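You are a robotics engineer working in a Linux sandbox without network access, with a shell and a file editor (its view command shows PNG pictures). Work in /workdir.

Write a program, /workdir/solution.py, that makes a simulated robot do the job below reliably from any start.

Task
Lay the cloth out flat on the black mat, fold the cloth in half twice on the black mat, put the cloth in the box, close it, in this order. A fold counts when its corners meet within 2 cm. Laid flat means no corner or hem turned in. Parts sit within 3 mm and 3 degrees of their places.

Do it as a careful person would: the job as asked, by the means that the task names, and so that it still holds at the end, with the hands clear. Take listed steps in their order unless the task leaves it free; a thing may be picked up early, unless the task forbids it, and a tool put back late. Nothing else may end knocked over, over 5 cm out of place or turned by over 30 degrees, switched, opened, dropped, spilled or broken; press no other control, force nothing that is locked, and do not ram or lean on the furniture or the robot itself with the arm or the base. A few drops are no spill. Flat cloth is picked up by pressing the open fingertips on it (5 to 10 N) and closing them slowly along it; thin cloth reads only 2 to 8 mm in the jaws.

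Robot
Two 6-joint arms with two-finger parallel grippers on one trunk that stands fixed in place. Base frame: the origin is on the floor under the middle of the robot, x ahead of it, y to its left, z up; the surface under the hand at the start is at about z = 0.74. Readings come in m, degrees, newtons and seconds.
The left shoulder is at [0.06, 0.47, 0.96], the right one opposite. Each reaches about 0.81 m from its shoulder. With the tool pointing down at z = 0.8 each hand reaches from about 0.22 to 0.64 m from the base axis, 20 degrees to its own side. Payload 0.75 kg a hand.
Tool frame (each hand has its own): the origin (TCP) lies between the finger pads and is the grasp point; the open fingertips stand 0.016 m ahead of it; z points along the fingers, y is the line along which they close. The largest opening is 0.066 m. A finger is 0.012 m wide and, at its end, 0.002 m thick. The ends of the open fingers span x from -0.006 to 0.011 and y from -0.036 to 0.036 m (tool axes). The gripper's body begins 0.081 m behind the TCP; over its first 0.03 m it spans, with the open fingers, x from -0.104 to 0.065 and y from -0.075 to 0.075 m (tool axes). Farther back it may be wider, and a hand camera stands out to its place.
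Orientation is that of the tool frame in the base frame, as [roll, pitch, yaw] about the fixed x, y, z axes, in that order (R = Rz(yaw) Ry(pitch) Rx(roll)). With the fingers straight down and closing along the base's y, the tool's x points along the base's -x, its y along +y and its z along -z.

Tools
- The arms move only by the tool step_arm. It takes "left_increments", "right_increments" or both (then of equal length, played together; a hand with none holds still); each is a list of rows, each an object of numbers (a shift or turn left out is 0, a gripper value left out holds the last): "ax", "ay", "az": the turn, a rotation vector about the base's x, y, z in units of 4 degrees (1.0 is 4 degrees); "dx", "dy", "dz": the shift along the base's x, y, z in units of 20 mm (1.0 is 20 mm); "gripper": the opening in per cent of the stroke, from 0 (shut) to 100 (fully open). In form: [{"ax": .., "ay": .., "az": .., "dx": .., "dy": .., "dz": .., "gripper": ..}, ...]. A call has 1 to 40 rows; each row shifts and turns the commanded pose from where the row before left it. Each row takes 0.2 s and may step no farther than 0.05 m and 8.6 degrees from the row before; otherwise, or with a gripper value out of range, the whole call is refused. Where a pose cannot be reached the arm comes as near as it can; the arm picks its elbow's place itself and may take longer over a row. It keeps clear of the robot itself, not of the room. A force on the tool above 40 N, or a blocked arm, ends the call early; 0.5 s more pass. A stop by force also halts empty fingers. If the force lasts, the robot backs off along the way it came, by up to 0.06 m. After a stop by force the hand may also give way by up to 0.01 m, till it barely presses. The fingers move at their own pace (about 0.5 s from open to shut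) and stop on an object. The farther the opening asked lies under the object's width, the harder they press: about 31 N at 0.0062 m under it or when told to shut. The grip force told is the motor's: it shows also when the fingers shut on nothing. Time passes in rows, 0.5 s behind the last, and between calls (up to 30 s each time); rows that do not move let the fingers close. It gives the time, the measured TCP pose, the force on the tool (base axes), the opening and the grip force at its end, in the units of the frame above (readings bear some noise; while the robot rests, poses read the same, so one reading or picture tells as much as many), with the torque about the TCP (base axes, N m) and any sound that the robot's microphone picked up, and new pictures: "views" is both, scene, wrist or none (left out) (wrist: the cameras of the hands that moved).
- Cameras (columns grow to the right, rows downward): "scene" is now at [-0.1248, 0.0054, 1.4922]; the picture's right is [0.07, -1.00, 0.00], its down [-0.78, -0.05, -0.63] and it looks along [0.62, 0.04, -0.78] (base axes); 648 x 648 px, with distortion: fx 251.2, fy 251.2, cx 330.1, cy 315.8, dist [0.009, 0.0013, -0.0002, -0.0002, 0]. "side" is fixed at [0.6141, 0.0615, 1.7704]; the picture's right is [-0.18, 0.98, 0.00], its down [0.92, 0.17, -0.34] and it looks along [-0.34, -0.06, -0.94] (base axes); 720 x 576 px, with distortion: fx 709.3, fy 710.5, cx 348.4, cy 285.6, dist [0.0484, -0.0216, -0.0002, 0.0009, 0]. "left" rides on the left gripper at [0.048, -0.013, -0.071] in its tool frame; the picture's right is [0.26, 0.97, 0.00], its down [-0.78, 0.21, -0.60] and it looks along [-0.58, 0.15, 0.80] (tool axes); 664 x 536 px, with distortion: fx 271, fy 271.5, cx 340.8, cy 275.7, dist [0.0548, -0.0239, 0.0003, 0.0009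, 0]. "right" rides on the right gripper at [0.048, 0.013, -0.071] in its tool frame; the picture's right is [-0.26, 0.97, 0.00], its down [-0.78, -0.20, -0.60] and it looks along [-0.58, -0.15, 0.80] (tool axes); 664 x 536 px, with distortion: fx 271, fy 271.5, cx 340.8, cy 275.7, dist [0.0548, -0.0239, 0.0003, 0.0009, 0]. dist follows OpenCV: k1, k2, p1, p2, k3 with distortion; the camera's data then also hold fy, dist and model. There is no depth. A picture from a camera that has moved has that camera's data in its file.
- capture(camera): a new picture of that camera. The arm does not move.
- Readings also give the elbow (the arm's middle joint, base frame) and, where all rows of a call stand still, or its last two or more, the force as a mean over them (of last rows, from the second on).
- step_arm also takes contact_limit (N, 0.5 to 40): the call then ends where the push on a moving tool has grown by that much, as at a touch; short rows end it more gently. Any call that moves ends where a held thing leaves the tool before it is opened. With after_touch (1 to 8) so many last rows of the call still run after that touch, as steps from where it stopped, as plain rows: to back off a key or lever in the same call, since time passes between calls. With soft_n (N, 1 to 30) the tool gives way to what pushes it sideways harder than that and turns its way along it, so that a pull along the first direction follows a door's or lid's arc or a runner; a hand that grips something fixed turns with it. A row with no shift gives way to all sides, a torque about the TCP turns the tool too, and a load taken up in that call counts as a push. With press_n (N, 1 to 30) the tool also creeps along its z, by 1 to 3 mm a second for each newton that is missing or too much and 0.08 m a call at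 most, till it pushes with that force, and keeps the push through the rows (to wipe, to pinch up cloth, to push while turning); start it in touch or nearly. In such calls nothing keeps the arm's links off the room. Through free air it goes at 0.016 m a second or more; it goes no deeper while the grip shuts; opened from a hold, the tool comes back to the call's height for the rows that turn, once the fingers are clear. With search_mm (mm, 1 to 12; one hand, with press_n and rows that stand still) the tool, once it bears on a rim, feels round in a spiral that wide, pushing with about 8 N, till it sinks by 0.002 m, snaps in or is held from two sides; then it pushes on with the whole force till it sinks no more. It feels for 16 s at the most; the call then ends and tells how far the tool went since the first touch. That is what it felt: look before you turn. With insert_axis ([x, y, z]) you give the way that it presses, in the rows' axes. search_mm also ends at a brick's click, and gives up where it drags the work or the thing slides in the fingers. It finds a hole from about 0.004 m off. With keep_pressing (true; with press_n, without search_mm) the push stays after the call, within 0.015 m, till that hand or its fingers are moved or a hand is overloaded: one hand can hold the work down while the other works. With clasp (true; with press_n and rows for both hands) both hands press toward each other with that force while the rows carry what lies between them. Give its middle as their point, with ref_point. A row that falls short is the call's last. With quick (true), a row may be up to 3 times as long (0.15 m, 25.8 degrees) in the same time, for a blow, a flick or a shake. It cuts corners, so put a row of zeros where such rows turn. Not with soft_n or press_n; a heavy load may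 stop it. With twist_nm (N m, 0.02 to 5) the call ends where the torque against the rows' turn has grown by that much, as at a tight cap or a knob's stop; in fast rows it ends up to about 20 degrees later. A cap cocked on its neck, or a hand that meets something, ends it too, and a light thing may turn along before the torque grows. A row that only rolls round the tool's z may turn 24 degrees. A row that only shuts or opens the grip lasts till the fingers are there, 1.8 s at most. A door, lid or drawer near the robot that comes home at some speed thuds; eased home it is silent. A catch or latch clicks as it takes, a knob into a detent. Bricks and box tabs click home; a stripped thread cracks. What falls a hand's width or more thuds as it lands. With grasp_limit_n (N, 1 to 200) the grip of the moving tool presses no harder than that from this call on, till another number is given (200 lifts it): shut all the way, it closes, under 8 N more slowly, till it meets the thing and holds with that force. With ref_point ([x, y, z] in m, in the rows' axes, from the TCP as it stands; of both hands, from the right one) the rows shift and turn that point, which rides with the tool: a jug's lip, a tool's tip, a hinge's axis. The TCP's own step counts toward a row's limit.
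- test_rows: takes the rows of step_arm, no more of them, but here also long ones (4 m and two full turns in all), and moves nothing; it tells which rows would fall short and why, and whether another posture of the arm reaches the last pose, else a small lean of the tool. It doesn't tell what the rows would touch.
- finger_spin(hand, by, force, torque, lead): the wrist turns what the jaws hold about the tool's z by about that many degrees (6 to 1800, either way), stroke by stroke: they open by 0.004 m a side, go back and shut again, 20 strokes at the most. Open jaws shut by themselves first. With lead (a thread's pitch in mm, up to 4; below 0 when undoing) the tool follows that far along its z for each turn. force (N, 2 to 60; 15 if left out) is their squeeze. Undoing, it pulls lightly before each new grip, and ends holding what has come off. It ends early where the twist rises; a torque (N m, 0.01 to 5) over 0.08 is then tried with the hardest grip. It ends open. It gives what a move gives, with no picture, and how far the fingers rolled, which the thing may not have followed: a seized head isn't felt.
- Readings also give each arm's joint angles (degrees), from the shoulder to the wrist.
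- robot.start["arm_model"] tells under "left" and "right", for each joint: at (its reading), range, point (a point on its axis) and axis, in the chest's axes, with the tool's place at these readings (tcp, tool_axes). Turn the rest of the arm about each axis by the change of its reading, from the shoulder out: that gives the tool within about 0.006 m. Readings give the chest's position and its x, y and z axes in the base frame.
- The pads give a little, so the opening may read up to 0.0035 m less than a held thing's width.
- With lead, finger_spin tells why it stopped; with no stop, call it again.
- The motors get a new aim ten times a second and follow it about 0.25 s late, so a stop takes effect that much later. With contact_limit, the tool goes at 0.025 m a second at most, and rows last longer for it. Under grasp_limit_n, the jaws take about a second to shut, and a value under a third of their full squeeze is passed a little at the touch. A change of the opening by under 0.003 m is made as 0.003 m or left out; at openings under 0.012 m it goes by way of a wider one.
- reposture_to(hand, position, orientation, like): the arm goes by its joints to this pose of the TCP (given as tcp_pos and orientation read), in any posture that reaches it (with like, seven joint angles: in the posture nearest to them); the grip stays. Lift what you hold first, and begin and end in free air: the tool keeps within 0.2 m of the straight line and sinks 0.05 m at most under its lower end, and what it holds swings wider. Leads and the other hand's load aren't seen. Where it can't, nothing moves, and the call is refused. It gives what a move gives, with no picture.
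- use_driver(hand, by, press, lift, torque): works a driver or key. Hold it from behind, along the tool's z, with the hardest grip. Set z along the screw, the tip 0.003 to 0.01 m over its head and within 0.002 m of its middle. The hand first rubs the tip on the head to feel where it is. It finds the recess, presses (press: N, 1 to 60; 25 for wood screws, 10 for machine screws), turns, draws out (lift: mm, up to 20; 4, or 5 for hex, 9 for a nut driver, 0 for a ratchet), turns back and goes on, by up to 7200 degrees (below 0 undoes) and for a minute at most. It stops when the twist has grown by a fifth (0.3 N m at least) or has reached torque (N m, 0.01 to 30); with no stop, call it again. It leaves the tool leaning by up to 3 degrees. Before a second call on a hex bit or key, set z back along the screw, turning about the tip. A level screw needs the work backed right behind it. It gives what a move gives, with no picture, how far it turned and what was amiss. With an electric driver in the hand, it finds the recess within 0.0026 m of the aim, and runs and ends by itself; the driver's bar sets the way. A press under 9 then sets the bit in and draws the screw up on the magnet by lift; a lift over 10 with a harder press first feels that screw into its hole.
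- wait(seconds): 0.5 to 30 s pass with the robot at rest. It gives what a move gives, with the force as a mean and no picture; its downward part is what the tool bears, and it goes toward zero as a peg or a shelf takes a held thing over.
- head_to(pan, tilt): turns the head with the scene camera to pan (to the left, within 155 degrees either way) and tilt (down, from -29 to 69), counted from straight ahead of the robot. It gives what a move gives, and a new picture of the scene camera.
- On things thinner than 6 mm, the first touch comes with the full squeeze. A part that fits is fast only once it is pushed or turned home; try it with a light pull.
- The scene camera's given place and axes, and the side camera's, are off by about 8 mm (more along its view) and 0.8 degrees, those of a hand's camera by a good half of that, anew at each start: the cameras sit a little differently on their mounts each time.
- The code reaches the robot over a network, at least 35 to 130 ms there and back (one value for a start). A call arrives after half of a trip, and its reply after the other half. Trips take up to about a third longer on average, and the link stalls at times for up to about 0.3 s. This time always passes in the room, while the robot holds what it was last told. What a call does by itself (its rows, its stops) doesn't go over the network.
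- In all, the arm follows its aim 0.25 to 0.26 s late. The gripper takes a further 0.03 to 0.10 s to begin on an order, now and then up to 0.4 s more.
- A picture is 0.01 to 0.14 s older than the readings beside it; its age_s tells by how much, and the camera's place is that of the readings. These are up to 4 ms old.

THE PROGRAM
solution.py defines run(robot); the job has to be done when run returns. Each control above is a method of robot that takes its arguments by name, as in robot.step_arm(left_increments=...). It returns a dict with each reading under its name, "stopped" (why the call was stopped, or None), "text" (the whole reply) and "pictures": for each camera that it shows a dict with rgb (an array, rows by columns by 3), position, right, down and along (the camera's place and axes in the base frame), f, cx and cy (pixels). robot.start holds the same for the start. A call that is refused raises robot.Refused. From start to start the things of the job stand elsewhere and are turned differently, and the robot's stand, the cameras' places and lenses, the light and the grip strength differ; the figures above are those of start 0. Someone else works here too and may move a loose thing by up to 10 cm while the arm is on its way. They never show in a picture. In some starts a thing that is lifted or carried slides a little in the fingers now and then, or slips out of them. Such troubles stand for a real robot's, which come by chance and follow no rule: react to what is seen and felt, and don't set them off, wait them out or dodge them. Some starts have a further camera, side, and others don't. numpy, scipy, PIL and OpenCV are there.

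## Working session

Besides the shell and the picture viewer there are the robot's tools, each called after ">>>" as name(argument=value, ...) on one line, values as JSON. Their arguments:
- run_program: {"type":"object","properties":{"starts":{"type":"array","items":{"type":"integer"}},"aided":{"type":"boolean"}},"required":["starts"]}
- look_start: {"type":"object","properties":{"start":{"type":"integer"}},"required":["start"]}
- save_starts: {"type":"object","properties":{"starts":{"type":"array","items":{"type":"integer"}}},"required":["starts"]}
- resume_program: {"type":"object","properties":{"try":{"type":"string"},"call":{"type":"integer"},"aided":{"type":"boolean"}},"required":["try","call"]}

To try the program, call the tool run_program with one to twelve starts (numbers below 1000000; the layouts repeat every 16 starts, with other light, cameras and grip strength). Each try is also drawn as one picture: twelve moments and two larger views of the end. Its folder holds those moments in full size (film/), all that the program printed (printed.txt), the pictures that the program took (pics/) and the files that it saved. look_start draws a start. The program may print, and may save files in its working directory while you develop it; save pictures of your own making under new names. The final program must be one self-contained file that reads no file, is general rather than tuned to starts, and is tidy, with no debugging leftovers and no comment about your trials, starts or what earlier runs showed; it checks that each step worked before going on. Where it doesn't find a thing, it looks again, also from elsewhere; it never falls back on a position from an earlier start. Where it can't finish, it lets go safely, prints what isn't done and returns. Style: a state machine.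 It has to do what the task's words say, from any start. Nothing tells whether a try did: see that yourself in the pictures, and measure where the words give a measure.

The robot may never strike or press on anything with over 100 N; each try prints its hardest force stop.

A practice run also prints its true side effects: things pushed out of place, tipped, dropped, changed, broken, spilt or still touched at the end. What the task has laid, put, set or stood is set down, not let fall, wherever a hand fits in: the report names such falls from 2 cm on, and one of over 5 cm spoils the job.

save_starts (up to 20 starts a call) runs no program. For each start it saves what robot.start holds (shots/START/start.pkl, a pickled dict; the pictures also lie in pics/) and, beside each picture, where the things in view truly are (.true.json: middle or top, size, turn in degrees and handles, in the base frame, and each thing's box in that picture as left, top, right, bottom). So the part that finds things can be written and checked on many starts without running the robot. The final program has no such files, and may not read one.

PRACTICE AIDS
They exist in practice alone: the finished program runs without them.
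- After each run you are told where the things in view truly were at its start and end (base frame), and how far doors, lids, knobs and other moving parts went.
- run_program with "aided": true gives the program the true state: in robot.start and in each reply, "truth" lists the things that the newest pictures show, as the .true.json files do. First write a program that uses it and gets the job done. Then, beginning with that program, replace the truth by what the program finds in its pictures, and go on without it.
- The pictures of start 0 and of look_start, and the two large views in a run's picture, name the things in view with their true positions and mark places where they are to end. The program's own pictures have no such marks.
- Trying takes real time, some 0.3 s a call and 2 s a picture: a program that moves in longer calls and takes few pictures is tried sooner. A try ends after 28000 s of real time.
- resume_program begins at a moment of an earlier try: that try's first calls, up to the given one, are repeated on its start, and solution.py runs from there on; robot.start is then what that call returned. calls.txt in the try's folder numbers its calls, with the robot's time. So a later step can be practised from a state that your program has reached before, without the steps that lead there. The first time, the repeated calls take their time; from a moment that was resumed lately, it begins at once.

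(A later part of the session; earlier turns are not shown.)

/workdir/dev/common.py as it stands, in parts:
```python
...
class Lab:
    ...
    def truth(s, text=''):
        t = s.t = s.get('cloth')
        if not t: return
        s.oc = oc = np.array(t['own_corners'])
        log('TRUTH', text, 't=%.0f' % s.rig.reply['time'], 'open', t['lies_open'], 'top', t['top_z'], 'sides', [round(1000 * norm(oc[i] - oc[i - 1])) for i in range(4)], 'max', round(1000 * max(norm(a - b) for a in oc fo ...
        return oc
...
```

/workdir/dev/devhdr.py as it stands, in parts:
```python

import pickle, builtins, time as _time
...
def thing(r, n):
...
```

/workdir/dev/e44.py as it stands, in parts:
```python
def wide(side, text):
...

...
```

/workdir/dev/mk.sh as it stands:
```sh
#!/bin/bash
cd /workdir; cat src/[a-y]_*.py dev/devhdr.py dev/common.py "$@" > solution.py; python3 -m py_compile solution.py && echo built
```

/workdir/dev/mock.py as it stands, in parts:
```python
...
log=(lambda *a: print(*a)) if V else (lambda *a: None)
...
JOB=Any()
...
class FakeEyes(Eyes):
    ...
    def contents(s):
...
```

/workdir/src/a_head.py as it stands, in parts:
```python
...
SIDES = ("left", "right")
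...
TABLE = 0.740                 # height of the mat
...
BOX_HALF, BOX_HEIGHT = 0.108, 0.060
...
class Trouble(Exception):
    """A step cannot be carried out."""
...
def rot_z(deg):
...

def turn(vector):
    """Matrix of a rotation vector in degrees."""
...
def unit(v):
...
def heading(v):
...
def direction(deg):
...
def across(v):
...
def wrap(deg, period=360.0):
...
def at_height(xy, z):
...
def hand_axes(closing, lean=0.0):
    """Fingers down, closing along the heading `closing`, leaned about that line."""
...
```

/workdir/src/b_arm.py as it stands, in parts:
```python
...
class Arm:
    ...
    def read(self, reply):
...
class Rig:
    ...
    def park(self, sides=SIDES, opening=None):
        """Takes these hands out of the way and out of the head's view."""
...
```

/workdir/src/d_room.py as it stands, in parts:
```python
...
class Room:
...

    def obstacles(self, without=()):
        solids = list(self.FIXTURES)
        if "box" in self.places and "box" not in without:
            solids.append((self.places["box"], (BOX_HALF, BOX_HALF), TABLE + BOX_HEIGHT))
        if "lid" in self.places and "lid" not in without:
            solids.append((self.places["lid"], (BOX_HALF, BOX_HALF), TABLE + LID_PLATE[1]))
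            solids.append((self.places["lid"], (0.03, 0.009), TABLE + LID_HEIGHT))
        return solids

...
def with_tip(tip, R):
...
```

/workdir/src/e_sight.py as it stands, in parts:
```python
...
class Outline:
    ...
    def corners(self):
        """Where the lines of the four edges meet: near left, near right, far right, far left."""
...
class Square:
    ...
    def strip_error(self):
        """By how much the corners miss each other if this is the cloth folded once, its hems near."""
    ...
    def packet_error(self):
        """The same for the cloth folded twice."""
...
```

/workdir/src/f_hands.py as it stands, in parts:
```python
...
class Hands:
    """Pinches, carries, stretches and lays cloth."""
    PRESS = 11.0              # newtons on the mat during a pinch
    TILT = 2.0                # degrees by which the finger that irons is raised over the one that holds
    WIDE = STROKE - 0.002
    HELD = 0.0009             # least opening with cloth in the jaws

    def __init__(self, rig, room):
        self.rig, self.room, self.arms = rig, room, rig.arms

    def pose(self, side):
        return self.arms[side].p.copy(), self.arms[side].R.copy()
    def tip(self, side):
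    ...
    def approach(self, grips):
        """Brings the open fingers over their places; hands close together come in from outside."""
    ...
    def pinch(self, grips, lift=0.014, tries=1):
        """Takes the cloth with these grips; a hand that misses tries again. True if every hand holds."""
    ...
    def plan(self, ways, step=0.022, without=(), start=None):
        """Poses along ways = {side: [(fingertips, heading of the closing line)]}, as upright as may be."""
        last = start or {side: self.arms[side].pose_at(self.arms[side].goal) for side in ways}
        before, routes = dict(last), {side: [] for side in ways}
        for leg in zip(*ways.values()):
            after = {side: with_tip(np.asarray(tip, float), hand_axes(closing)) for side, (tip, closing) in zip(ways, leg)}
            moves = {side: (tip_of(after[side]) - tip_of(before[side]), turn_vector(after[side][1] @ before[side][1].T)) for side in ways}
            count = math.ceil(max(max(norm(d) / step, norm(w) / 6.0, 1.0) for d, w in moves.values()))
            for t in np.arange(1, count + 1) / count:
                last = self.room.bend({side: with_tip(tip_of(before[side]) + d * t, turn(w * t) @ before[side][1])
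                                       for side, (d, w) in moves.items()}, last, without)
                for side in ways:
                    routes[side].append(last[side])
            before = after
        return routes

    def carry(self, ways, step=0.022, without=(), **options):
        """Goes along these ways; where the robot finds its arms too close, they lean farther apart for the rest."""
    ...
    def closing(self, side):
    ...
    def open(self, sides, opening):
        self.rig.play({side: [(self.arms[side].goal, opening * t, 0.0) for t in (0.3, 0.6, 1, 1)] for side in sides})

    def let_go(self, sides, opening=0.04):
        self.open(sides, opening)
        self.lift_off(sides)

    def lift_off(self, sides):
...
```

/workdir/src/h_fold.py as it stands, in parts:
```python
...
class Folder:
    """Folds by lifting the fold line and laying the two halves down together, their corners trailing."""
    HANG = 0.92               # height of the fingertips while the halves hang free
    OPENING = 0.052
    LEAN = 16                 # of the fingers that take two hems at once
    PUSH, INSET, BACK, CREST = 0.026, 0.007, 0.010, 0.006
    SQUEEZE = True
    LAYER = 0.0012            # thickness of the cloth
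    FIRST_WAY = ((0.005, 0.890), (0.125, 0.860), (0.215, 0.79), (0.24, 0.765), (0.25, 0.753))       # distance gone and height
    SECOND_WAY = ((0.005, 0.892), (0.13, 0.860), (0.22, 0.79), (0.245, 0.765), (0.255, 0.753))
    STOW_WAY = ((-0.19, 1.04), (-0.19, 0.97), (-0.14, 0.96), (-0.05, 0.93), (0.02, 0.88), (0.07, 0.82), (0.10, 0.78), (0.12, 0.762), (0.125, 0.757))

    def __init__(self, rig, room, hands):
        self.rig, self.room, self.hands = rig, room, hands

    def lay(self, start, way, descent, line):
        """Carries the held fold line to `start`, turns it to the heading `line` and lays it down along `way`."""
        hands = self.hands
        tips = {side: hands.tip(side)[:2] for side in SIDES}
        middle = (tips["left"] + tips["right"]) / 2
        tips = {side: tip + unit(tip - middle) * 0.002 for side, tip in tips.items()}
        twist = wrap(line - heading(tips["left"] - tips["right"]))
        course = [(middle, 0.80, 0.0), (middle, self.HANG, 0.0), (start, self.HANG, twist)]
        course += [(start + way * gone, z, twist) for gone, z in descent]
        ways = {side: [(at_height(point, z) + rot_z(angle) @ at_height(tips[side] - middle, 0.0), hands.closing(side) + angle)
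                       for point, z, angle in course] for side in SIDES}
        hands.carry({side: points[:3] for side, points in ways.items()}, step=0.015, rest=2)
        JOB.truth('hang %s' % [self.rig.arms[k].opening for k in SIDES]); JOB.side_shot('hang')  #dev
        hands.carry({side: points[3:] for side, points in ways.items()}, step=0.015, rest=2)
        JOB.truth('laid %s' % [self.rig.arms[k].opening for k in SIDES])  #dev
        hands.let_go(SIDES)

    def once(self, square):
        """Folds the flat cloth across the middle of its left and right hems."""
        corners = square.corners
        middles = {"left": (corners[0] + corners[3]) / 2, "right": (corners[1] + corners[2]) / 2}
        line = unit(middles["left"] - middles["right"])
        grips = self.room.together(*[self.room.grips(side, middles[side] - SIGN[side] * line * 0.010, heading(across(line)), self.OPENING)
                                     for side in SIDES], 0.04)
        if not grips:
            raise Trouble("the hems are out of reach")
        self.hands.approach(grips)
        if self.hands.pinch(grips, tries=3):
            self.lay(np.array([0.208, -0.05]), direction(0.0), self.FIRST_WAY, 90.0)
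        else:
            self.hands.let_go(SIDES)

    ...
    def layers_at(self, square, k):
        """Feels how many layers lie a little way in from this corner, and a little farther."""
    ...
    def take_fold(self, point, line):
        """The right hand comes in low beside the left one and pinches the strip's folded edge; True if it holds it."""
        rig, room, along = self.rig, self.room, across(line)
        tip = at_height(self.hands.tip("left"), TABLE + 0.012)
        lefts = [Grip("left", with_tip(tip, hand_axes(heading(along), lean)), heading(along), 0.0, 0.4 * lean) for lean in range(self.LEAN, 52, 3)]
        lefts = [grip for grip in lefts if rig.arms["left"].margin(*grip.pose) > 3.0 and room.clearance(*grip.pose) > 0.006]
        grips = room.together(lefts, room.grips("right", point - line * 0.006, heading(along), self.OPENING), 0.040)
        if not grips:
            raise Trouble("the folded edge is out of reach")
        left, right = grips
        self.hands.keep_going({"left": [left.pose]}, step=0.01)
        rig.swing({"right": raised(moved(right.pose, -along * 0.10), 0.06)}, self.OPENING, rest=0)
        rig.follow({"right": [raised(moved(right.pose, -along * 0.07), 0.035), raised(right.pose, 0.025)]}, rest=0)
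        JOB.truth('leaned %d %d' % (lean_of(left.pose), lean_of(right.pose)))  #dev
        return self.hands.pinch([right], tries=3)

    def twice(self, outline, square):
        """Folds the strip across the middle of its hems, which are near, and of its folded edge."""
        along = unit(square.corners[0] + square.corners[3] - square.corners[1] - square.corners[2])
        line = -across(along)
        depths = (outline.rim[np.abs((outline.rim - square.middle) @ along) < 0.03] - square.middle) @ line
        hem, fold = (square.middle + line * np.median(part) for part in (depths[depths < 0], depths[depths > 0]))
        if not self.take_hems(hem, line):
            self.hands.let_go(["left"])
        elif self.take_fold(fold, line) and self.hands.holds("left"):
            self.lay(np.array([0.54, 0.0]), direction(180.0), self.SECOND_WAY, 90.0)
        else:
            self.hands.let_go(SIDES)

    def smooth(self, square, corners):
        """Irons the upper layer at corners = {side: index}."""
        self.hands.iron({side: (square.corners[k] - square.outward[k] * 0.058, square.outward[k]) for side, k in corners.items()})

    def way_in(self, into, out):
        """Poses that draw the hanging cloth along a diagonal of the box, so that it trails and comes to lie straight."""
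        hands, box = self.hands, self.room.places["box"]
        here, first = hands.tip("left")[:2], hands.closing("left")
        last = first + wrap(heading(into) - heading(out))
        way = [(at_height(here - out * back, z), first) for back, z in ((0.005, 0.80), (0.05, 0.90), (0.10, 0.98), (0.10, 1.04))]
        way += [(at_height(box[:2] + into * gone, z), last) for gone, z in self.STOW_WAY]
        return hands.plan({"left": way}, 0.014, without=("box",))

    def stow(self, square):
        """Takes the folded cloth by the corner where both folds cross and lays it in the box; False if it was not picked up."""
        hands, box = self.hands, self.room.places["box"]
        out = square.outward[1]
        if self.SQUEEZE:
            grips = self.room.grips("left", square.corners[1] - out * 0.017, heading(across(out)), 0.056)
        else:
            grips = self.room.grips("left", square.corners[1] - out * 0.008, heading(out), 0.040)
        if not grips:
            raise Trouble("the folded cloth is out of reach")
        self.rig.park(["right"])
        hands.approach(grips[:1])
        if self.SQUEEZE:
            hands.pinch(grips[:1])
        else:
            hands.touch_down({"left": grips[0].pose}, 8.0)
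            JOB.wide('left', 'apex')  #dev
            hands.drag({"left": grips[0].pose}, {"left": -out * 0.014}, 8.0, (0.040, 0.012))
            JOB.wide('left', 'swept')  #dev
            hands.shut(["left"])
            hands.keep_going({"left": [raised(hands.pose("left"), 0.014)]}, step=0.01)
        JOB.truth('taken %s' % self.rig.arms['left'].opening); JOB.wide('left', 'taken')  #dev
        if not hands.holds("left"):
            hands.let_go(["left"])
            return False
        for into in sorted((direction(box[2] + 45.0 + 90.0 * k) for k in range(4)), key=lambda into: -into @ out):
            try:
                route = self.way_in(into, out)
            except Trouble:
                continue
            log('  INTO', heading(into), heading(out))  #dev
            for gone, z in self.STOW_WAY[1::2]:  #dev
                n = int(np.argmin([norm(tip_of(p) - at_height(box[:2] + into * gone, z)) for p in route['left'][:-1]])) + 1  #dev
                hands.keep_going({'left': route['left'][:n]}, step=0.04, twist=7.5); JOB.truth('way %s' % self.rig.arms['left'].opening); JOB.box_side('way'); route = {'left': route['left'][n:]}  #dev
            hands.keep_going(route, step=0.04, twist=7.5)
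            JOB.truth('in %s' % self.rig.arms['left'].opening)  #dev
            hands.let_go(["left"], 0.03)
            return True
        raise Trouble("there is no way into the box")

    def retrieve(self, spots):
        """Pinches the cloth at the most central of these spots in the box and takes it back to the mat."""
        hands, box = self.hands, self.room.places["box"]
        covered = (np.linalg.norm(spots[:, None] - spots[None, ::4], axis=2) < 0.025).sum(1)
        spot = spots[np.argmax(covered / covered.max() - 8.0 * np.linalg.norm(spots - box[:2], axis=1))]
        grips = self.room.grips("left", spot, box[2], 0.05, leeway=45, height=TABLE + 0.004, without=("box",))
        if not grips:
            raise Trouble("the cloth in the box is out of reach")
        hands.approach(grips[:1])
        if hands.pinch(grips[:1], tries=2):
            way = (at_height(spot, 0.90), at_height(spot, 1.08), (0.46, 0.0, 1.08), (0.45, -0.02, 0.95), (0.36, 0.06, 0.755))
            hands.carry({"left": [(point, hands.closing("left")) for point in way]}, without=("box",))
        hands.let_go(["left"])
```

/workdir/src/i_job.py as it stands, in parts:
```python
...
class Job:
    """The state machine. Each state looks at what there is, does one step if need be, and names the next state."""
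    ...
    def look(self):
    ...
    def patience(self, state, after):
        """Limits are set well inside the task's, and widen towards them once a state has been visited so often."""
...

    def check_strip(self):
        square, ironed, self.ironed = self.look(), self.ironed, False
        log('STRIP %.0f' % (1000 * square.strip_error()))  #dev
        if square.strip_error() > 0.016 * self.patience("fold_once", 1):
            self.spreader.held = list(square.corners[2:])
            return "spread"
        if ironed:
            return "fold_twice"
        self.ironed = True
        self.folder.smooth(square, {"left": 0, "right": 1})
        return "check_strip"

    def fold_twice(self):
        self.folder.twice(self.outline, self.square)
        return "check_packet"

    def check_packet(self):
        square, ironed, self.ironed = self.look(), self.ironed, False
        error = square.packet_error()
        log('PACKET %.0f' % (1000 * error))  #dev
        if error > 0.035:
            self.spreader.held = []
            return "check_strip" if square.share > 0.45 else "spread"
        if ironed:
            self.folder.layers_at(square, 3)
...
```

```bash
cd /workdir && grep -n "def finger_points" -A12 src/*.py && python3 - <<'P'
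import re
s = open('src/f_hands.py').read()
s = s.replace('''        """Poses along ways = {side: [(fingertips, heading of the closing line)]}, as upright as may be."""''',
 '''        """Poses along ways = {side: [(fingertips, heading of the closing line, tilt if any)]}, leaned as little as may be."""''')
s = s.replace('''            after = {side: with_tip(np.asarray(tip, float), hand_axes(closing)) for side, (tip, closing) in zip(ways, leg)}''',
 '''            after = {side: with_tip(np.asarray(tip, float), turn(sum(tilt, np.zeros(3))) @ hand_axes(closing)) for side, (tip, closing, *tilt) in zip(ways, leg)}''')
s = s.replace("TILT = 2.0 ", "TILT = 2.5 ")
s = s.replace('''    def let_go(self, sides, opening=0.04):
        self.open(sides, opening)
        self.lift_off(sides)
''', '''    def let_go(self, sides, opening=0.04):
        self.open(sides, opening)
        self.lift_off(sides)
''')
s = s.replace('''(self.arms[side].goal, opening * t, 0.0) for t in (0.3, 0.6, 1, 1)] for side in sides})''', '''(self.arms[side].goal, opening * t, 0.0) for t in (0.3, 0.6, 1, 1)] for side in sides})''')
open('src/f_hands.py', 'w').write(s)

s = open('src/d_room.py').read()
s = s.replace('''        if "box" in self.places and "box" not in without:
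            solids.append((self.places["box"], (BOX_HALF, BOX_HALF), TABLE + BOX_HEIGHT))
''', '''        if "box" in self.places and "inside" in without:
            box = self.places["box"]
            solids += [(np.r_[box[:2] + direction(yaw) * (BOX_HALF + 0.006), yaw], (0.01, BOX_HALF), TABLE + BOX_HEIGHT) for yaw in box[2] + 90.0 * np.arange(4)]
        elif "box" in self.places and "box" not in without:
            solids.append((self.places["box"], (BOX_HALF, BOX_HALF), TABLE + BOX_HEIGHT))
''')
s = s.replace('''    def obstacles(self, without=()):
''', '''    def obstacles(self, without=()):
        """Blocks (place, half sizes, top), without "box", "lid" or the box's "inside"."""
''')
open('src/d_room.py', 'w').write(s)

s = open('src/h_fold.py').read()
s = s.replace('''    FIRST_WAY = ((0.005, 0.890), (0.125, 0.860), (0.215, 0.79), (0.24, 0.765), (0.25, 0.753))       # distance gone and height
    SECOND_WAY = ((0.005, 0.892), (0.13, 0.860), (0.22, 0.79), (0.245, 0.765), (0.255, 0.753))
''', '''    DESCENT = ((0.005, 0.891), (0.125, 0.860), (0.215, 0.79), (0.24, 0.765), (0.25, 0.753))       # distance gone and height
    TRAIL = 38.0
    FOLD_BITE = (0.006, 0.052)
''')
s = re.sub(r'    STOW_WAY = .*', '    STOW_WAY = ((-0.19, 1.04), (-0.19, 0.98), (-0.14, 0.97), (-0.06, 0.93), (0.0, 0.88), (0.05, 0.82), (0.075, 0.785), (0.09, 0.765))', s)
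old = s[s.index('    def lay('):s.index("        hands.carry({side: points[:3]")]
new = '''    def lay(self, start, way, trail=0.0):
        """Carries the held fold line to `start`, turns it across `way` and lays it down along that.

        On the way down the fingers tilt back by `trail` degrees, since layers that bend together shift on each other.
        """
        hands = self.hands
        tips = {side: hands.tip(side)[:2] for side in SIDES}
        middle = (tips["left"] + tips["right"]) / 2
        tips = {side: tip + unit(tip - middle) * 0.002 for side, tip in tips.items()}
        twist = wrap(90.0 - heading(tips["left"] - tips["right"]))
        course = [(middle, 0.80, 0.0, 0.0), (middle, self.HANG, 0.0, 0.0), (start, self.HANG, twist, 0.0)]
        course += [(start + way * gone, z, twist, trail * min(1.0, gone / 0.2)) for gone, z in self.DESCENT]
        ways = {side: [(at_height(point, z) + rot_z(angle) @ at_height(tips[side] - middle, 0.0), hands.closing(side) + angle,
                        at_height(across(way), 0.0) * tilt) for point, z, angle, tilt in course] for side in SIDES}
'''
s = s.replace(old, new)
s = s.replace("self.lay(np.array([0.208, -0.05]), direction(0.0), self.FIRST_WAY, 90.0)", "self.lay(np.array([0.208, -0.05]), direction(0.0))")
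s = s.replace("self.lay(np.array([0.54, 0.0]), direction(180.0), self.SECOND_WAY, 90.0)", "self.lay(np.array([0.56, 0.0]), direction(180.0), self.TRAIL)")
s = s.replace('''room.grips("right", point - line * 0.006, heading(along), self.OPENING)''', '''room.grips("right", point - line * self.FOLD_BITE[0], heading(along), self.FOLD_BITE[1])''')
s = s.replace('''-along * 0.10), 0.06)}, self.OPENING, rest=0)''', '''-along * 0.10), 0.06)}, right.opening, rest=0)''')
s = s.replace('''        JOB.truth('laid %s' % [self.rig.arms[k].opening for k in SIDES])  #dev''', '''        JOB.truth('laid %s %s' % ([self.rig.arms[k].opening for k in SIDES], [self.rig.arms[k].R[:, 2].round(2) for k in SIDES]))  #dev''')
old = s[s.index('    def smooth('):s.index('    def way_in')]
s = s.replace(old, '')
s = s.replace('''0.014, without=("box",))''', '''0.014, without=("inside",))''')
a = s.index('        out = square.outward[1]'); b = s.index('        for into in sorted(')
s = s[:a] + '''        out = square.outward[1]
        grips = self.room.grips("left", square.corners[1] - out * 0.017, heading(across(out)), 0.056)
        if not grips:
            raise Trouble("the folded cloth is out of reach")
        self.rig.park(["right"])
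        hands.approach(grips[:1])
        if not hands.pinch(grips[:1], tries=2):
            hands.let_go(["left"])
            return False
        JOB.truth('taken %s' % self.rig.arms['left'].opening); JOB.wide('left', 'taken')  #dev
''' + s[b:]
s = s.replace("    SQUEEZE = True\n", "")
s = s.replace("for gone, z in self.STOW_WAY[1::2]:  #dev", "for gone, z in self.STOW_WAY[1:2]:  #dev")
s = s.replace('''hands.let_go(["left"], 0.03)''', '''hands.let_go(["left"], 0.024)''')
s = s.replace('''height=TABLE + 0.004, without=("box",))''', '''height=TABLE + 0.004, without=("inside",))''')
s = s.replace('''for point in way]}, without=("box",))''', '''for point in way]}, without=("inside",))''')
open('src/h_fold.py', 'w').write(s)

s = open('src/i_job.py').read()
old = s[s.index('    def check_strip'):s.index('    def stow(')]
new = '''    def check_strip(self):
        square = self.look()
        log('STRIP %.0f' % (1000 * square.strip_error()))  #dev
        if square.strip_error() < 0.016 * self.patience("fold_once", 1):
            return "fold_twice"
        self.spreader.held = list(square.corners[2:])
        return "spread"

    def fold_twice(self):
        self.folder.twice(self.outline, self.square)
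        return "check_packet"

    def check_packet(self):
        square = self.look()
        error = square.packet_error()
        log('PACKET %.0f' % (1000 * error))  #dev
        if error > 0.045:
            self.spreader.held = []
            return "check_strip" if square.share > 0.45 else "spread"
        self.folder.layers_at(square, 3)
        JOB.truth('felt')  #dev
        return "stow"

'''
s = s.replace(old, new)
open('src/i_job.py', 'w').write(s)
P
cat > dev/full.py <<'P'
import traceback
def run(robot):
    global JOB
    job = Job(robot); JOB = Lab(job.rig, job.room); JOB.limit = 720
    V = int(abs(robot.start['left_tcp_pos'][0] * 1e4 + robot.start['right_tcp_pos'][1] * 1e4 + 0.5))
    Folder.FOLD_BITE = ((0.006, 0.052), (0.002, 0.042))[V % 2]; log('VARIANT', Folder.FOLD_BITE)
    def stop():
        if job.rig.reply['time'] > 640: raise SystemExit
        job.folder.retrieve(job.eyes.contents()[0]); return 'spread'
    job.return_box = stop
    try: job.run()
    except SystemExit: log('TIME')
    except Exception: log(traceback.format_exc())
    log('END t=%.0f' % job.rig.reply['time'], job.visits); JOB.truth('end')
P
cat dev/mock.py
```

```text
src/b_arm.py:196:def finger_points(opening, side):
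src/b_arm.py-197-    """Points in the tool frame whose hull holds one finger (side is 1 or -1)."""
src/b_arm.py-198-    levels = ((0.017, -0.005, 0.008, 0.004), (-0.032, -0.015, 0.018, 0.037), (-0.06, -0.025, 0.014, 0.038))
src/b_arm.py-199-    return np.array([[x, side * (opening / 2 + y), z] for z, x0, x1, wide in levels
src/b_arm.py-200-                     for x in (x0, x1) for y in (-0.003, wide)])
src/b_arm.py-201-
src/b_arm.py-202-
src/b_arm.py-203-# ---------------------------------------------------------------- the robot
src/b_arm.py-204-
src/b_arm.py-205-class Rig:
src/b_arm.py-206-    """Moves the arms in true base coordinates and takes calibrated pictures."""
src/b_arm.py-207-
src/b_arm.py-208-    def __init__(self, robot):
"""Kinematic smoke test of the state machine on the saved layouts."""
import sys,json,traceback
exec(open('/workdir/dev/off.py').read())
V=len(sys.argv)>2
log=(lambda *a: print(*a)) if V else (lambda *a: None)
def trace_call(*a): pass
def corner_report(*a): pass
class Any:
    def __getattr__(s,n): return lambda *a,**k: None
    def enter(s,job,state): SEQ.append(state); W.state=state; log('==',state)
JOB=Any()
class Fake:
    class Refused(Exception): pass
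    def __init__(s,n):
        s.start=pickle.load(open('/workdir/shots/%d/start.pkl'%n,'rb')); s.arms={k:Arm(k,s.start) for k in SIDES}
        s.cmd={k:a.forward(a.aim) for k,a in s.arms.items()}; s.open={k:0.066 for k in SIDES}; s.t=0; s.grip={}; s.held={}
        t=json.load(open(sorted(glob.glob('/workdir/shots/%d/pics/*scene.true.json'%n))[0])); t=t if isinstance(t,list) else t['things']
        s.places={k:np.r_[x['centre'][:2],x['yaw']] for x in t for k,nm in(('lid','box lid'),('box','cloth box')) if x['name']==nm}
        s.foot=TABLE; s.stage=0; s.pose={}
    def step_arm(s,**kw):
        r={'stopped':None,'text':''}
        for k in SIDES:
            rows=kw.get(k+'_increments',[]); assert len(rows)<=40; s.t+=0.1*len(rows)+0.3; a=s.arms[k]; g=None
            p,R=s.cmd[k]
            for row in rows:
                d=np.array([row.get(x,0) for x in('dx','dy','dz')])*0.02; w=np.array([row.get(x,0) for x in('ax','ay','az')])*4
                assert norm(d)<=0.05 and norm(w)<=8.6
                p,R=p+d,turn(w)@R; g=row.get('gripper',g)
            s.cmd[k]=p,R; q=a.inverse(p,R); q=q+a.sag(q)-(a.BAND+a.LOADED*np.abs(a.sag(q)))*JOBJ.rig.arms[k].slack
            if a.margin(p,R)<-1.5 and rows: print('   margin',k,W.state,a.margin(p,R))
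            p,R=a.forward(q); tip=tip_of((p,R)); floor=TABLE+0.002+0.0012*(W.state=='fold_twice' and tip[0]>0.316)
            if tip[2]<floor: p=p+UP*(floor-tip[2])
            if g is not None:
                g=g*STROKE/100
                if abs(g-0.026)<1e-6 and norm(tip[:2]-s.places['lid'][:2])<0.012: s.held[k]=('lid',s.places['lid'].copy(),p,R,s.foot)
                elif g>0.02: s.held.pop(k,None); s.open[k]=g
                elif k not in s.held:
                    l,b=s.places['lid'],s.places['box']; s.open[k]=g
                    if norm(tip[:2]-l[:2])<0.012 and tip[2]<s.foot+0.04: s.held[k]=('lid',l.copy(),p,R,s.foot); s.open[k]=0.0175
                    elif abs(norm(tip[:2]-b[:2])-0.1055)<0.008 and 0.77<tip[2]<0.80: s.held[k]=('box',b.copy(),p,R,0); s.open[k]=0.0028
                    elif tip[2]<0.75 and g==0: s.held[k]=None; s.open[k]=0.003
            if s.held.get(k):
                kind,pl,p0,R0,f=s.held[k]; Z=R@R0.T; c=p+Z@(at_height(pl,p0[2])-p0); s.places[kind]=np.r_[c[:2],pl[2]+heading(Z[:,0])]
                if kind=='lid': s.foot=f+p[2]-p0[2]
            r[k+'_tcp_pos']=p; r[k+'_orientation']=Rotation.from_matrix(R).as_euler('xyz',degrees=True); r[k+'_opening']=s.open[k]; r[k+'_wrist_force']=[0,0,0]
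        r['time']=s.t; return r
def rect(c,h,yaw):
    o=Outline.__new__(Outline); cells=np.indices(o.SHAPE).reshape(2,-1).T; d=(o.ORIGIN+cells*o.CELL-c)@rot_z(yaw)[:2,:2]
    o.mask=(np.abs(d)<h).all(1).reshape(o.SHAPE); o.area=o.mask.sum()*o.CELL**2; o.points=o.ORIGIN+np.argwhere(o.mask)*o.CELL; o.middle=o.points.mean(0); o.rim=o.trace_rim(); return o
class FakeEyes(Eyes):
    def survey(s): s.room.places={k:v.copy() for k,v in W.places.items()}
    def glance(s): s.rig.park(opening=0.0); s.survey()
    def find(s,kind,side,foot=TABLE):
        s.rig.park([OTHER[side]]); n=0
        for d,r in ((0.33,40.0),(0.30,-30.0)):
            v=s.viewpoint(side,at_height(W.places[kind],foot+0.02),d,r)
            if v: s.rig.swing({side:v}); n+=1
        if n<2: print('   views',kind,side,n)
        s.excess[kind]=0.0 if kind=='box' or SEQ.count('check_closed')!=1 else 0.005; s.room.places[kind]=W.places[kind].copy(); return W.places[kind].copy()
    def lid_on_box(s): s.glance(); return W.foot>0.77
    def contents(s):
        b=W.places['box']; n=sum(s.viewpoint('left',at_height(b,TABLE+0.03),0.42,r) is not None for r in (40,-40))
        if n<2: print('   contents views',n)
        return b[:2]+np.mgrid[-0.05:0.05:0.003,-0.05:0.05:0.003].reshape(2,-1).T, 0.001*(SEQ.count('check_stowed')==1)
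    def cloth(s):
        s.glance(); y=rnd.normal(0,3)
        if W.state=='spread' and SEQ.count('spread')==3:
            o=rect([0.42,0],[0.1575,0.1575],y); c=o.corners()[n%4]; o.mask&=(np.linalg.norm(o.ORIGIN+np.indices(o.SHAPE).transpose(1,2,0)*o.CELL-c,axis=2)>0.02); o.rim=o.trace_rim(); return o
        if W.state=='spread': return rect([0.42,0],[0.1,0.13],20) if SEQ.count('spread')<2 else rect([0.42,0],[0.1575,0.1575],y)
        if W.state=='check_strip': return rect([0.394,-0.043],[0.079,0.1575],y)
        return rect([0.36,0.0],[0.079,0.079],y)
for n in eval(sys.argv[1]):
    W=Fake(n); SEQ=[]; rnd=np.random.default_rng(n); home=W.places['box'].copy(); JOBJ=job=Job(W)
    job.eyes=job.mover.eyes=job.spreader.eyes=FakeEyes(job.rig,job.room)
    print('start',n)
    try: job.run()
    except Exception: traceback.print_exc()
    print('   t=%.0f'%W.t,'box off %.0f'%(1000*norm(W.places['box'][:2]-home[:2])),{k:v for k,v in job.visits.items() if v>1})
```

```bash
cd /workdir && sed -i 's/STOW_WAY = .*/STOW_WAY = ((-0.14, 1.04), (-0.14, 0.975), (-0.06, 0.93), (0.0, 0.88), (0.05, 0.82), (0.075, 0.785), (0.09, 0.765))/' src/h_fold.py && sed -i 's/rect(\[0.36,0.0\]/rect([0.38,0.0]/' dev/mock.py && nproc && for k in 0 1 2 3; do (python3 dev/mock.py "range($k,16,4)" > /tmp/mock$k.txt 2>&1 &) ; done; sleep 75; cat /tmp/mock?.txt | cut -c1-200
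```

```text
2
```

```bash
sleep 45; cat /tmp/mock?.txt | cut -c1-200
```

```text
start 0
The cloth lies folded in the box, and the box is closed.
   t=565 box off 0 {'clear': 3, 'spread': 5, 'iron': 2, 'check_stowed': 2, 'return_box': 2, 'fetch_lid': 3, 'close': 2, 'check_closed': 3}
start 4
The cloth lies folded in the box, and the box is closed.
   t=545 box off 0 {'clear': 2, 'spread': 5, 'iron': 2, 'check_stowed': 2, 'fetch_lid': 3, 'close': 2, 'check_closed': 3}
start 8
The cloth lies folded in the box, and the box is closed.
   t=551 box off 0 {'clear': 2, 'spread': 5, 'iron': 2, 'check_stowed': 2, 'fetch_lid': 3, 'close': 2, 'check_closed': 3}
start 12
The cloth lies folded in the box, and the box is closed.
   t=570 box off 0 {'clear': 3, 'spread': 5, 'iron': 2, 'check_stowed': 2, 'return_box': 2, 'fetch_lid': 3, 'close': 2, 'check_closed': 3}
start 1
The cloth lies folded in the box, and the box is closed.
   t=570 box off 0 {'clear': 3, 'spread': 5, 'iron': 2, 'check_stowed': 2, 'return_box': 2, 'fetch_lid': 3, 'close': 2, 'check_closed': 3}
start 5
The cloth lies folded in the box, and the box is closed.
   t=573 box off 0 {'clear': 3, 'spread': 5, 'iron': 2, 'check_stowed': 2, 'return_box': 2, 'fetch_lid': 3, 'close': 2, 'check_closed': 3}
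start 9
The cloth lies folded in the box, and the box is closed.
   t=577 box off 0 {'clear': 3, 'spread': 5, 'iron': 2, 'check_stowed': 2, 'return_box': 2, 'fetch_lid': 3, 'close': 2, 'check_closed': 3}
start 13
The cloth lies folded in the box, and the box is closed.
   t=579 box off 0 {'clear': 4, 'spread': 5, 'iron': 2, 'check_stowed': 2, 'return_box': 2, 'fetch_lid': 3, 'close': 2, 'check_closed': 3}
start 2
The cloth lies folded in the box, and the box is closed.
   t=577 box off 0 {'clear': 3, 'spread': 5, 'iron': 2, 'check_stowed': 2, 'return_box': 2, 'fetch_lid': 3, 'close': 2, 'check_closed': 3}
start 6
The cloth lies folded in the box, and the box is closed.
   t=570 box off 0 {'clear': 3, 'spread': 5, 'iron': 2, 'check_stowed': 2, 'return_box': 2, 'fetch_lid': 3, 'close': 2, 'check_closed': 3}
start 10
The cloth lies folded in the box, and the box is closed.
   t=576 box off 0 {'clear': 3, 'spread': 5, 'iron': 2, 'check_stowed': 2, 'return_box': 2, 'fetch_lid': 3, 'close': 2, 'check_closed': 3}
start 14
The cloth lies folded in the box, and the box is closed.
   t=580 box off 0 {'clear': 3, 'spread': 5, 'iron': 2, 'check_stowed': 2, 'return_box': 2, 'fetch_lid': 3, 'close': 2, 'check_closed': 3}
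start 3
The cloth lies folded in the box, and the box is closed.
   t=568 box off 0 {'clear': 3, 'spread': 5, 'iron': 2, 'check_stowed': 2, 'return_box': 2, 'fetch_lid': 3, 'close': 2, 'check_closed': 3}
start 7
The cloth lies folded in the box, and the box is closed.
   t=572 box off 0 {'clear': 3, 'spread': 5, 'iron': 2, 'check_stowed': 2, 'return_box': 2, 'fetch_lid': 3, 'close': 2, 'check_closed': 3}
start 11
The cloth lies folded in the box, and the box is closed.
   t=562 box off 0 {'clear': 3, 'spread': 5, 'iron': 2, 'check_stowed': 2, 'return_box': 2, 'fetch_lid': 3, 'close': 2, 'check_closed': 3}
start 15
The cloth lies folded in the box, and the box is closed.
   t=577 box off 0 {'clear': 3, 'spread': 5, 'iron': 2, 'check_stowed': 2, 'return_box': 2, 'fetch_lid': 3, 'close': 2, 'check_closed': 3}
```

```bash
cd /workdir && dev/mk.sh dev/full.py
```

```text
built
```

>>> run_program(starts=[64,65,66,67,68,69,70,74,75,76,78,79], aided=true)

```text
start 64: the program ran to its end; ended at 759 s after 452 calls; force stops 0; side effects: none; picture: runs/085_start64/film.png
truly, at the start (base frame, m): cloth middle [0.454, 0.008, 0.764], its own corners [[0.368, 0.081, 0.741], [0.45, -0.004, 0.741], [0.454, -0.095, 0.751], [0.493, 0.087, 0.741]], 21% lying open; box top [0.416, 0.294, 0.744], turned -4.0 degrees; cloth box middle [0.416, 0.294, 0.77], turned -4.0 degrees; box lid middle [0.383, -0.254, 0.759], turned 94.0 degrees
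truly, at the end (base frame, m): cloth middle [0.527, -0.011, 0.748], its own corners [[0.475, 0.105, 0.756], [0.576, -0.16, 0.763], [0.567, -0.162, 0.764], [0.448, 0.101, 0.741]], 33% lying open; black mat top [0.483, 0.03, 0.74], turned -90.0 degrees; box top [0.411, 0.387, 0.744], turned -4.0 degrees; cloth box middle [0.411, 0.387, 0.77], turned -4.0 degrees; box lid middle [0.36, -0.454, 0.759], turned 90.0 degrees; swabs carton middle [0.723, 0.483, 0.845], turned -92.0 degrees; polish carton middle [0.723, 0.477, 0.775], turned -90.0 degrees

start 65: the program ran to its end; ended at 531 s after 411 calls; force stops 0; side effects: none; picture: runs/085_start65/film.png
truly, at the start (base frame, m): cloth middle [0.428, 0.006, 0.763], its own corners [[0.342, 0.072, 0.741], [0.4, -0.017, 0.741], [0.429, -0.097, 0.741], [0.507, 0.082, 0.741]], 20% lying open; black mat top [0.483, 0.03, 0.74], turned -90.0 degrees; box top [0.466, 0.338, 0.744], turned 126.0 degrees; cloth box middle [0.466, 0.338, 0.77], turned 126.0 degrees; box lid middle [0.364, -0.271, 0.759], turned 175.0 degrees
truly, at the end (base frame, m): cloth middle [0.428, 0.006, 0.763], its own corners [[0.342, 0.072, 0.741], [0.4, -0.017, 0.741], [0.429, -0.097, 0.741], [0.507, 0.082, 0.741]], 20% lying open; black mat top [0.483, 0.03, 0.74], turned -90.0 degrees; box top [0.466, 0.338, 0.744], turned 126.0 degrees; cloth box middle [0.466, 0.338, 0.77], turned 126.0 degrees; box lid middle [0.279, -0.251, 0.759], turned 174.0 degrees
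Trouble at 'clear': the lid cannot be made out
Trouble at 'clear': the lid cannot be made out
Trouble at 'clear': the lid cannot be made out
Trouble at 'clear': the lid cannot be made out
Trouble at 'clear': the lid cannot be made out
Trouble at 'clear': the lid cannot be made out
Trouble at 'clear': the lid cannot be made out
Trouble at 'clear': the lid cannot be made out
Trouble at 'clear': the lid cannot be made out
Trouble at 'clear': the lid cannot be made out
Trouble at 'clear': the lid cannot be made out
Trouble at 'clear': the lid cannot be made out
Trouble at 'clear': the lid cannot be made out
Trouble at 'clear': the lid cannot be made out
Trouble at 'clear': the lid cannot be made out
Gave up at 'clear'. Not done: lay the cloth out flat, fold it once, fold it a second time, put it in the box, close the box.

start 66: the program ran to its end; ended at 751 s after 484 calls; force stops 0; side effects: none; picture: runs/085_start66/film.png
truly, at the start (base frame, m): cloth middle [0.479, -0.072, 0.762], its own corners [[0.406, 0.023, 0.741], [0.457, -0.075, 0.741], [0.454, -0.16, 0.751], [0.57, -0.007, 0.741]], 27% lying open; black mat top [0.483, -0.02, 0.74], turned -90.0 degrees; box top [0.41, 0.277, 0.744], turned -42.0 degrees; cloth box middle [0.41, 0.277, 0.77], turned -42.0 degrees; box lid middle [0.352, -0.35, 0.759], turned -7.0 degrees; swabs carton middle [0.723, 0.433, 0.845], turned -92.0 degrees
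truly, at the end (base frame, m): cloth middle [0.343, -0.001, 0.746], its own corners [[0.5, -0.009, 0.743], [0.281, 0.188, 0.741], [0.459, -0.004, 0.741], [0.254, -0.183, 0.745]], 50% lying open; black mat top [0.483, -0.02, 0.74], turned -90.0 degrees; box top [0.407, 0.38, 0.744], turned -42.0 degrees; cloth box middle [0.407, 0.38, 0.77], turned -42.0 degrees; box lid middle [0.359, -0.471, 0.759], turned -1.0 degrees

start 67: the program ran to its end; ended at 588 s after 414 calls; force stops 0; side effects: none; picture: runs/085_start67/film.png
truly, at the start (base frame, m): cloth middle [0.488, -0.063, 0.765], its own corners [[0.409, 0.015, 0.741], [0.475, -0.07, 0.741], [0.469, -0.171, 0.741], [0.588, 0.008, 0.741]], 22% lying open; black mat top [0.533, -0.02, 0.74], turned -90.0 degrees; box top [0.421, 0.308, 0.744], turned -88.0 degrees; cloth box middle [0.421, 0.308, 0.77], turned -88.0 degrees; box lid middle [0.482, -0.359, 0.759], turned -97.0 degrees
truly, at the end (base frame, m): cloth middle [0.488, -0.063, 0.765], its own corners [[0.409, 0.015, 0.741], [0.475, -0.07, 0.741], [0.469, -0.171, 0.741], [0.588, 0.008, 0.741]], 22% lying open; black mat top [0.533, -0.02, 0.74], turned -90.0 degrees; box top [0.421, 0.308, 0.744], turned -88.0 degrees; cloth box middle [0.421, 0.308, 0.77], turned -88.0 degrees; box lid middle [0.355, -0.474, 0.759], turned -90.0 degrees
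Trouble at 'clear': the box cannot be made out
Trouble at 'clear': the box cannot be made out
Trouble at 'clear': the box cannot be made out
Trouble at 'clear': the box cannot be made out
Trouble at 'clear': the box cannot be made out
Trouble at 'clear': the box cannot be made out
Trouble at 'clear': the box cannot be made out
Trouble at 'clear': the box cannot be made out
Trouble at 'clear': the box cannot be made out
Trouble at 'clear': the box cannot be made out
Trouble at 'clear': the box cannot be made out
Trouble at 'clear': the box cannot be made out
Trouble at 'clear': the box cannot be made out
Trouble at 'clear': the box cannot be made out
Trouble at 'clear': the box cannot be made out
Gave up at 'clear'. Not done: lay the cloth out flat, fold it once, fold it a second time, put it in the box, close the box.

start 68: the program ran to its end; ended at 768 s after 434 calls; force stops 0; side effects: none; picture: runs/085_start68/film.png
truly, at the start (base frame, m): cloth middle [0.455, -0.025, 0.768], its own corners [[0.396, 0.062, 0.741], [0.44, -0.027, 0.741], [0.417, -0.122, 0.741], [0.533, 0.056, 0.75]], 18% lying open; black mat top [0.483, 0.03, 0.74], turned -90.0 degrees; box top [0.463, 0.39, 0.744], turned -78.0 degrees; cloth box middle [0.463, 0.39, 0.77], turned -78.0 degrees; box lid middle [0.455, -0.331, 0.759], turned 24.0 degrees
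truly, at the end (base frame, m): cloth middle [0.342, 0.032, 0.75], its own corners [[0.452, 0.077, 0.754], [0.266, -0.084, 0.741], [0.461, 0.034, 0.746], [0.437, 0.034, 0.742]], 25% lying open; black mat top [0.483, 0.03, 0.74], turned -90.0 degrees; box top [0.463, 0.39, 0.744], turned -78.0 degrees; cloth box middle [0.463, 0.39, 0.77], turned -78.0 degrees; box lid middle [0.356, -0.472, 0.759], turned 0.0 degrees
Trouble at 'spread': an arm fell short of its way

start 69: the program ran to its end; ended at 660 s after 427 calls; force stops 0; side effects: none; picture: runs/085_start69/film.png
truly, at the start (base frame, m): cloth middle [0.526, 0.017, 0.761], its own corners [[0.444, 0.099, 0.741], [0.504, -0.003, 0.741], [0.536, -0.06, 0.77], [0.565, 0.101, 0.741]], 25% lying open; black mat top [0.533, 0.03, 0.74], turned -90.0 degrees; box top [0.509, 0.263, 0.744], turned 47.0 degrees; cloth box middle [0.509, 0.263, 0.77], turned 47.0 degrees; box lid middle [0.595, -0.219, 0.759], turned -91.0 degrees
truly, at the end (base frame, m): cloth middle [0.404, 0.392, 0.754], its own corners [[0.52, 0.395, 0.75], [0.509, 0.411, 0.755], [0.498, 0.389, 0.748], [0.495, 0.374, 0.745]], 26% lying open; black mat top [0.533, 0.03, 0.74], turned -90.0 degrees; box top [0.407, 0.39, 0.744], turned 46.0 degrees; cloth box middle [0.407, 0.39, 0.77], turned 46.0 degrees; box lid middle [0.359, -0.468, 0.759], turned -90.0 degrees

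start 70: the program ran to its end; ended at 745 s after 438 calls; force stops 0; side effects: none; picture: runs/085_start70/film.png
truly, at the start (base frame, m): cloth middle [0.406, -0.037, 0.765], its own corners [[0.328, 0.036, 0.741], [0.4, -0.056, 0.741], [0.419, -0.142, 0.741], [0.401, 0.059, 0.749]], 19% lying open; black mat top [0.533, -0.02, 0.74], turned -90.0 degrees; box top [0.395, 0.281, 0.744], turned 45.0 degrees; cloth box middle [0.395, 0.281, 0.77], turned 45.0 degrees; box lid middle [0.475, -0.324, 0.759], turned -82.0 degrees
truly, at the end (base frame, m): cloth middle [0.523, 0.009, 0.756], its own corners [[0.558, 0.042, 0.764], [0.434, -0.019, 0.757], [0.524, -0.108, 0.741], [0.557, 0.069, 0.789]], 24% lying open; black mat top [0.533, -0.02, 0.74], turned -90.0 degrees; box top [0.405, 0.383, 0.744], turned 45.0 degrees; cloth box middle [0.405, 0.383, 0.77], turned 45.0 degrees; box lid middle [0.353, -0.472, 0.759], turned -91.0 degrees; swabs carton middle [0.773, 0.433, 0.845], turned -92.0 degrees; polish carton middle [0.773, 0.427, 0.775], turned -90.0 degrees

start 74: the program ran to its end; ended at 664 s after 434 calls; force stops 0; side effects: none; picture: runs/085_start74/film.png
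truly, at the start (base frame, m): cloth middle [0.473, 0.01, 0.764], its own corners [[0.381, 0.072, 0.741], [0.45, 0.002, 0.741], [0.474, -0.088, 0.741], [0.546, 0.041, 0.741]], 19% lying open; black mat top [0.583, 0.03, 0.74], turned -90.0 degrees; box top [0.569, 0.252, 0.744], turned 179.0 degrees; cloth box middle [0.569, 0.252, 0.77], turned 179.0 degrees; box lid middle [0.537, -0.27, 0.759], turned 130.0 degrees
truly, at the end (base frame, m): cloth middle [0.406, 0.377, 0.755], its own corners [[0.499, 0.423, 0.746], [0.478, 0.45, 0.745], [0.461, 0.469, 0.746], [0.479, 0.419, 0.765]], 23% lying open; black mat top [0.583, 0.03, 0.74], turned -90.0 degrees; box top [0.413, 0.382, 0.744], turned 178.0 degrees; cloth box middle [0.413, 0.382, 0.77], turned 178.0 degrees; box lid middle [0.354, -0.473, 0.759], turned 90.0 degrees

start 75: the program ran to its end; ended at 741 s after 470 calls; force stops 0; side effects: none; picture: runs/085_start75/film.png
truly, at the start (base frame, m): cloth middle [0.476, -0.015, 0.764], its own corners [[0.372, 0.032, 0.741], [0.456, -0.036, 0.741], [0.482, -0.082, 0.741], [0.505, 0.093, 0.741]], 23% lying open; black mat top [0.483, -0.02, 0.74], turned -90.0 degrees; box top [0.379, 0.293, 0.744], turned 126.0 degrees; cloth box middle [0.379, 0.293, 0.77], turned 126.0 degrees; box lid middle [0.376, -0.417, 0.759], turned 22.0 degrees
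truly, at the end (base frame, m): cloth middle [0.404, 0.38, 0.755], its own corners [[0.434, 0.485, 0.75], [0.44, 0.474, 0.745], [0.414, 0.486, 0.745], [0.427, 0.481, 0.753]], 25% lying open; black mat top [0.483, -0.02, 0.74], turned -90.0 degrees; box top [0.403, 0.389, 0.744], turned 127.0 degrees; cloth box middle [0.403, 0.389, 0.77], turned 127.0 degrees; box lid middle [0.352, -0.469, 0.759], turned -1.0 degrees; swabs carton middle [0.723, 0.433, 0.845], turned -92.0 degrees

start 76: the program ran to its end; ended at 899 s after 547 calls; force stops 0; side effects: none; picture: runs/085_start76/film.png
truly, at the start (base frame, m): cloth middle [0.523, 0.007, 0.763], its own corners [[0.438, 0.077, 0.741], [0.51, -0.01, 0.741], [0.509, -0.085, 0.743], [0.551, 0.115, 0.746]], 19% lying open; black mat top [0.583, -0.02, 0.74], turned -90.0 degrees; box top [0.458, 0.263, 0.744], turned 119.0 degrees; cloth box middle [0.458, 0.263, 0.77], turned 119.0 degrees; box lid middle [0.53, -0.327, 0.759], turned 142.0 degrees
truly, at the end (base frame, m): cloth middle [0.402, 0.363, 0.763], its own corners [[0.438, 0.453, 0.745], [0.475, 0.426, 0.752], [0.417, 0.455, 0.745], [0.41, 0.394, 0.746]], 20% lying open; black mat top [0.583, -0.02, 0.74], turned -90.0 degrees; box top [0.408, 0.387, 0.744], turned 118.0 degrees; cloth box middle [0.408, 0.387, 0.77], turned 118.0 degrees; box lid middle [0.36, -0.469, 0.759], turned -179.0 degrees
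Trouble at 'spread': an arm fell short of its way

start 78: the program ran to its end; ended at 863 s after 495 calls; force stops 0; side effects: none; picture: runs/085_start78/film.png
truly, at the start (base frame, m): cloth middle [0.495, -0.039, 0.762], its own corners [[0.399, 0.024, 0.741], [0.472, -0.065, 0.741], [0.528, -0.14, 0.775], [0.517, 0.042, 0.741]], 28% lying open; black mat top [0.483, -0.02, 0.74], turned -90.0 degrees; box top [0.548, 0.22, 0.744], turned -100.0 degrees; cloth box middle [0.548, 0.22, 0.77], turned -100.0 degrees; box lid middle [0.342, -0.361, 0.759], turned -68.0 degrees
truly, at the end (base frame, m): cloth middle [0.379, 0.382, 0.76], its own corners [[0.458, 0.423, 0.75], [0.428, 0.412, 0.745], [0.447, 0.423, 0.745], [0.452, 0.41, 0.754]], 20% lying open; black mat top [0.483, -0.02, 0.74], turned -90.0 degrees; box top [0.4, 0.388, 0.744], turned -102.0 degrees; cloth box middle [0.4, 0.388, 0.77], turned -102.0 degrees; box lid middle [0.357, -0.466, 0.759], turned -90.0 degrees; swabs carton middle [0.723, 0.433, 0.845], turned -92.0 degrees
Trouble at 'spread': an arm fell short of its way

start 79: the program ran to its end; ended at 742 s after 497 calls; force stops 0; side effects: none; picture: runs/085_start79/film.png
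truly, at the start (base frame, m): cloth middle [0.48, -0.114, 0.761], its own corners [[0.397, -0.029, 0.741], [0.457, -0.128, 0.741], [0.476, -0.209, 0.741], [0.56, -0.027, 0.741]], 29% lying open; black mat top [0.533, -0.02, 0.74], turned -90.0 degrees; box top [0.533, 0.288, 0.744], turned -71.0 degrees; cloth box middle [0.533, 0.288, 0.77], turned -71.0 degrees; box lid middle [0.378, -0.357, 0.759], turned -40.0 degrees
truly, at the end (base frame, m): cloth middle [0.447, -0.01, 0.741], its own corners [[0.605, 0.14, 0.741], [0.297, 0.135, 0.741], [0.289, -0.163, 0.741], [0.593, -0.161, 0.76]], 100% lying open; black mat top [0.533, -0.02, 0.74], turned -90.0 degrees; box top [0.41, 0.384, 0.744], turned -72.0 degrees; cloth box middle [0.41, 0.384, 0.77], turned -72.0 degrees; box lid middle [0.352, -0.472, 0.759], turned -1.0 degrees; swabs carton middle [0.773, 0.433, 0.845], turned -92.0 degrees; polish carton middle [0.773, 0.427, 0.775], turned -90.0 degrees
```

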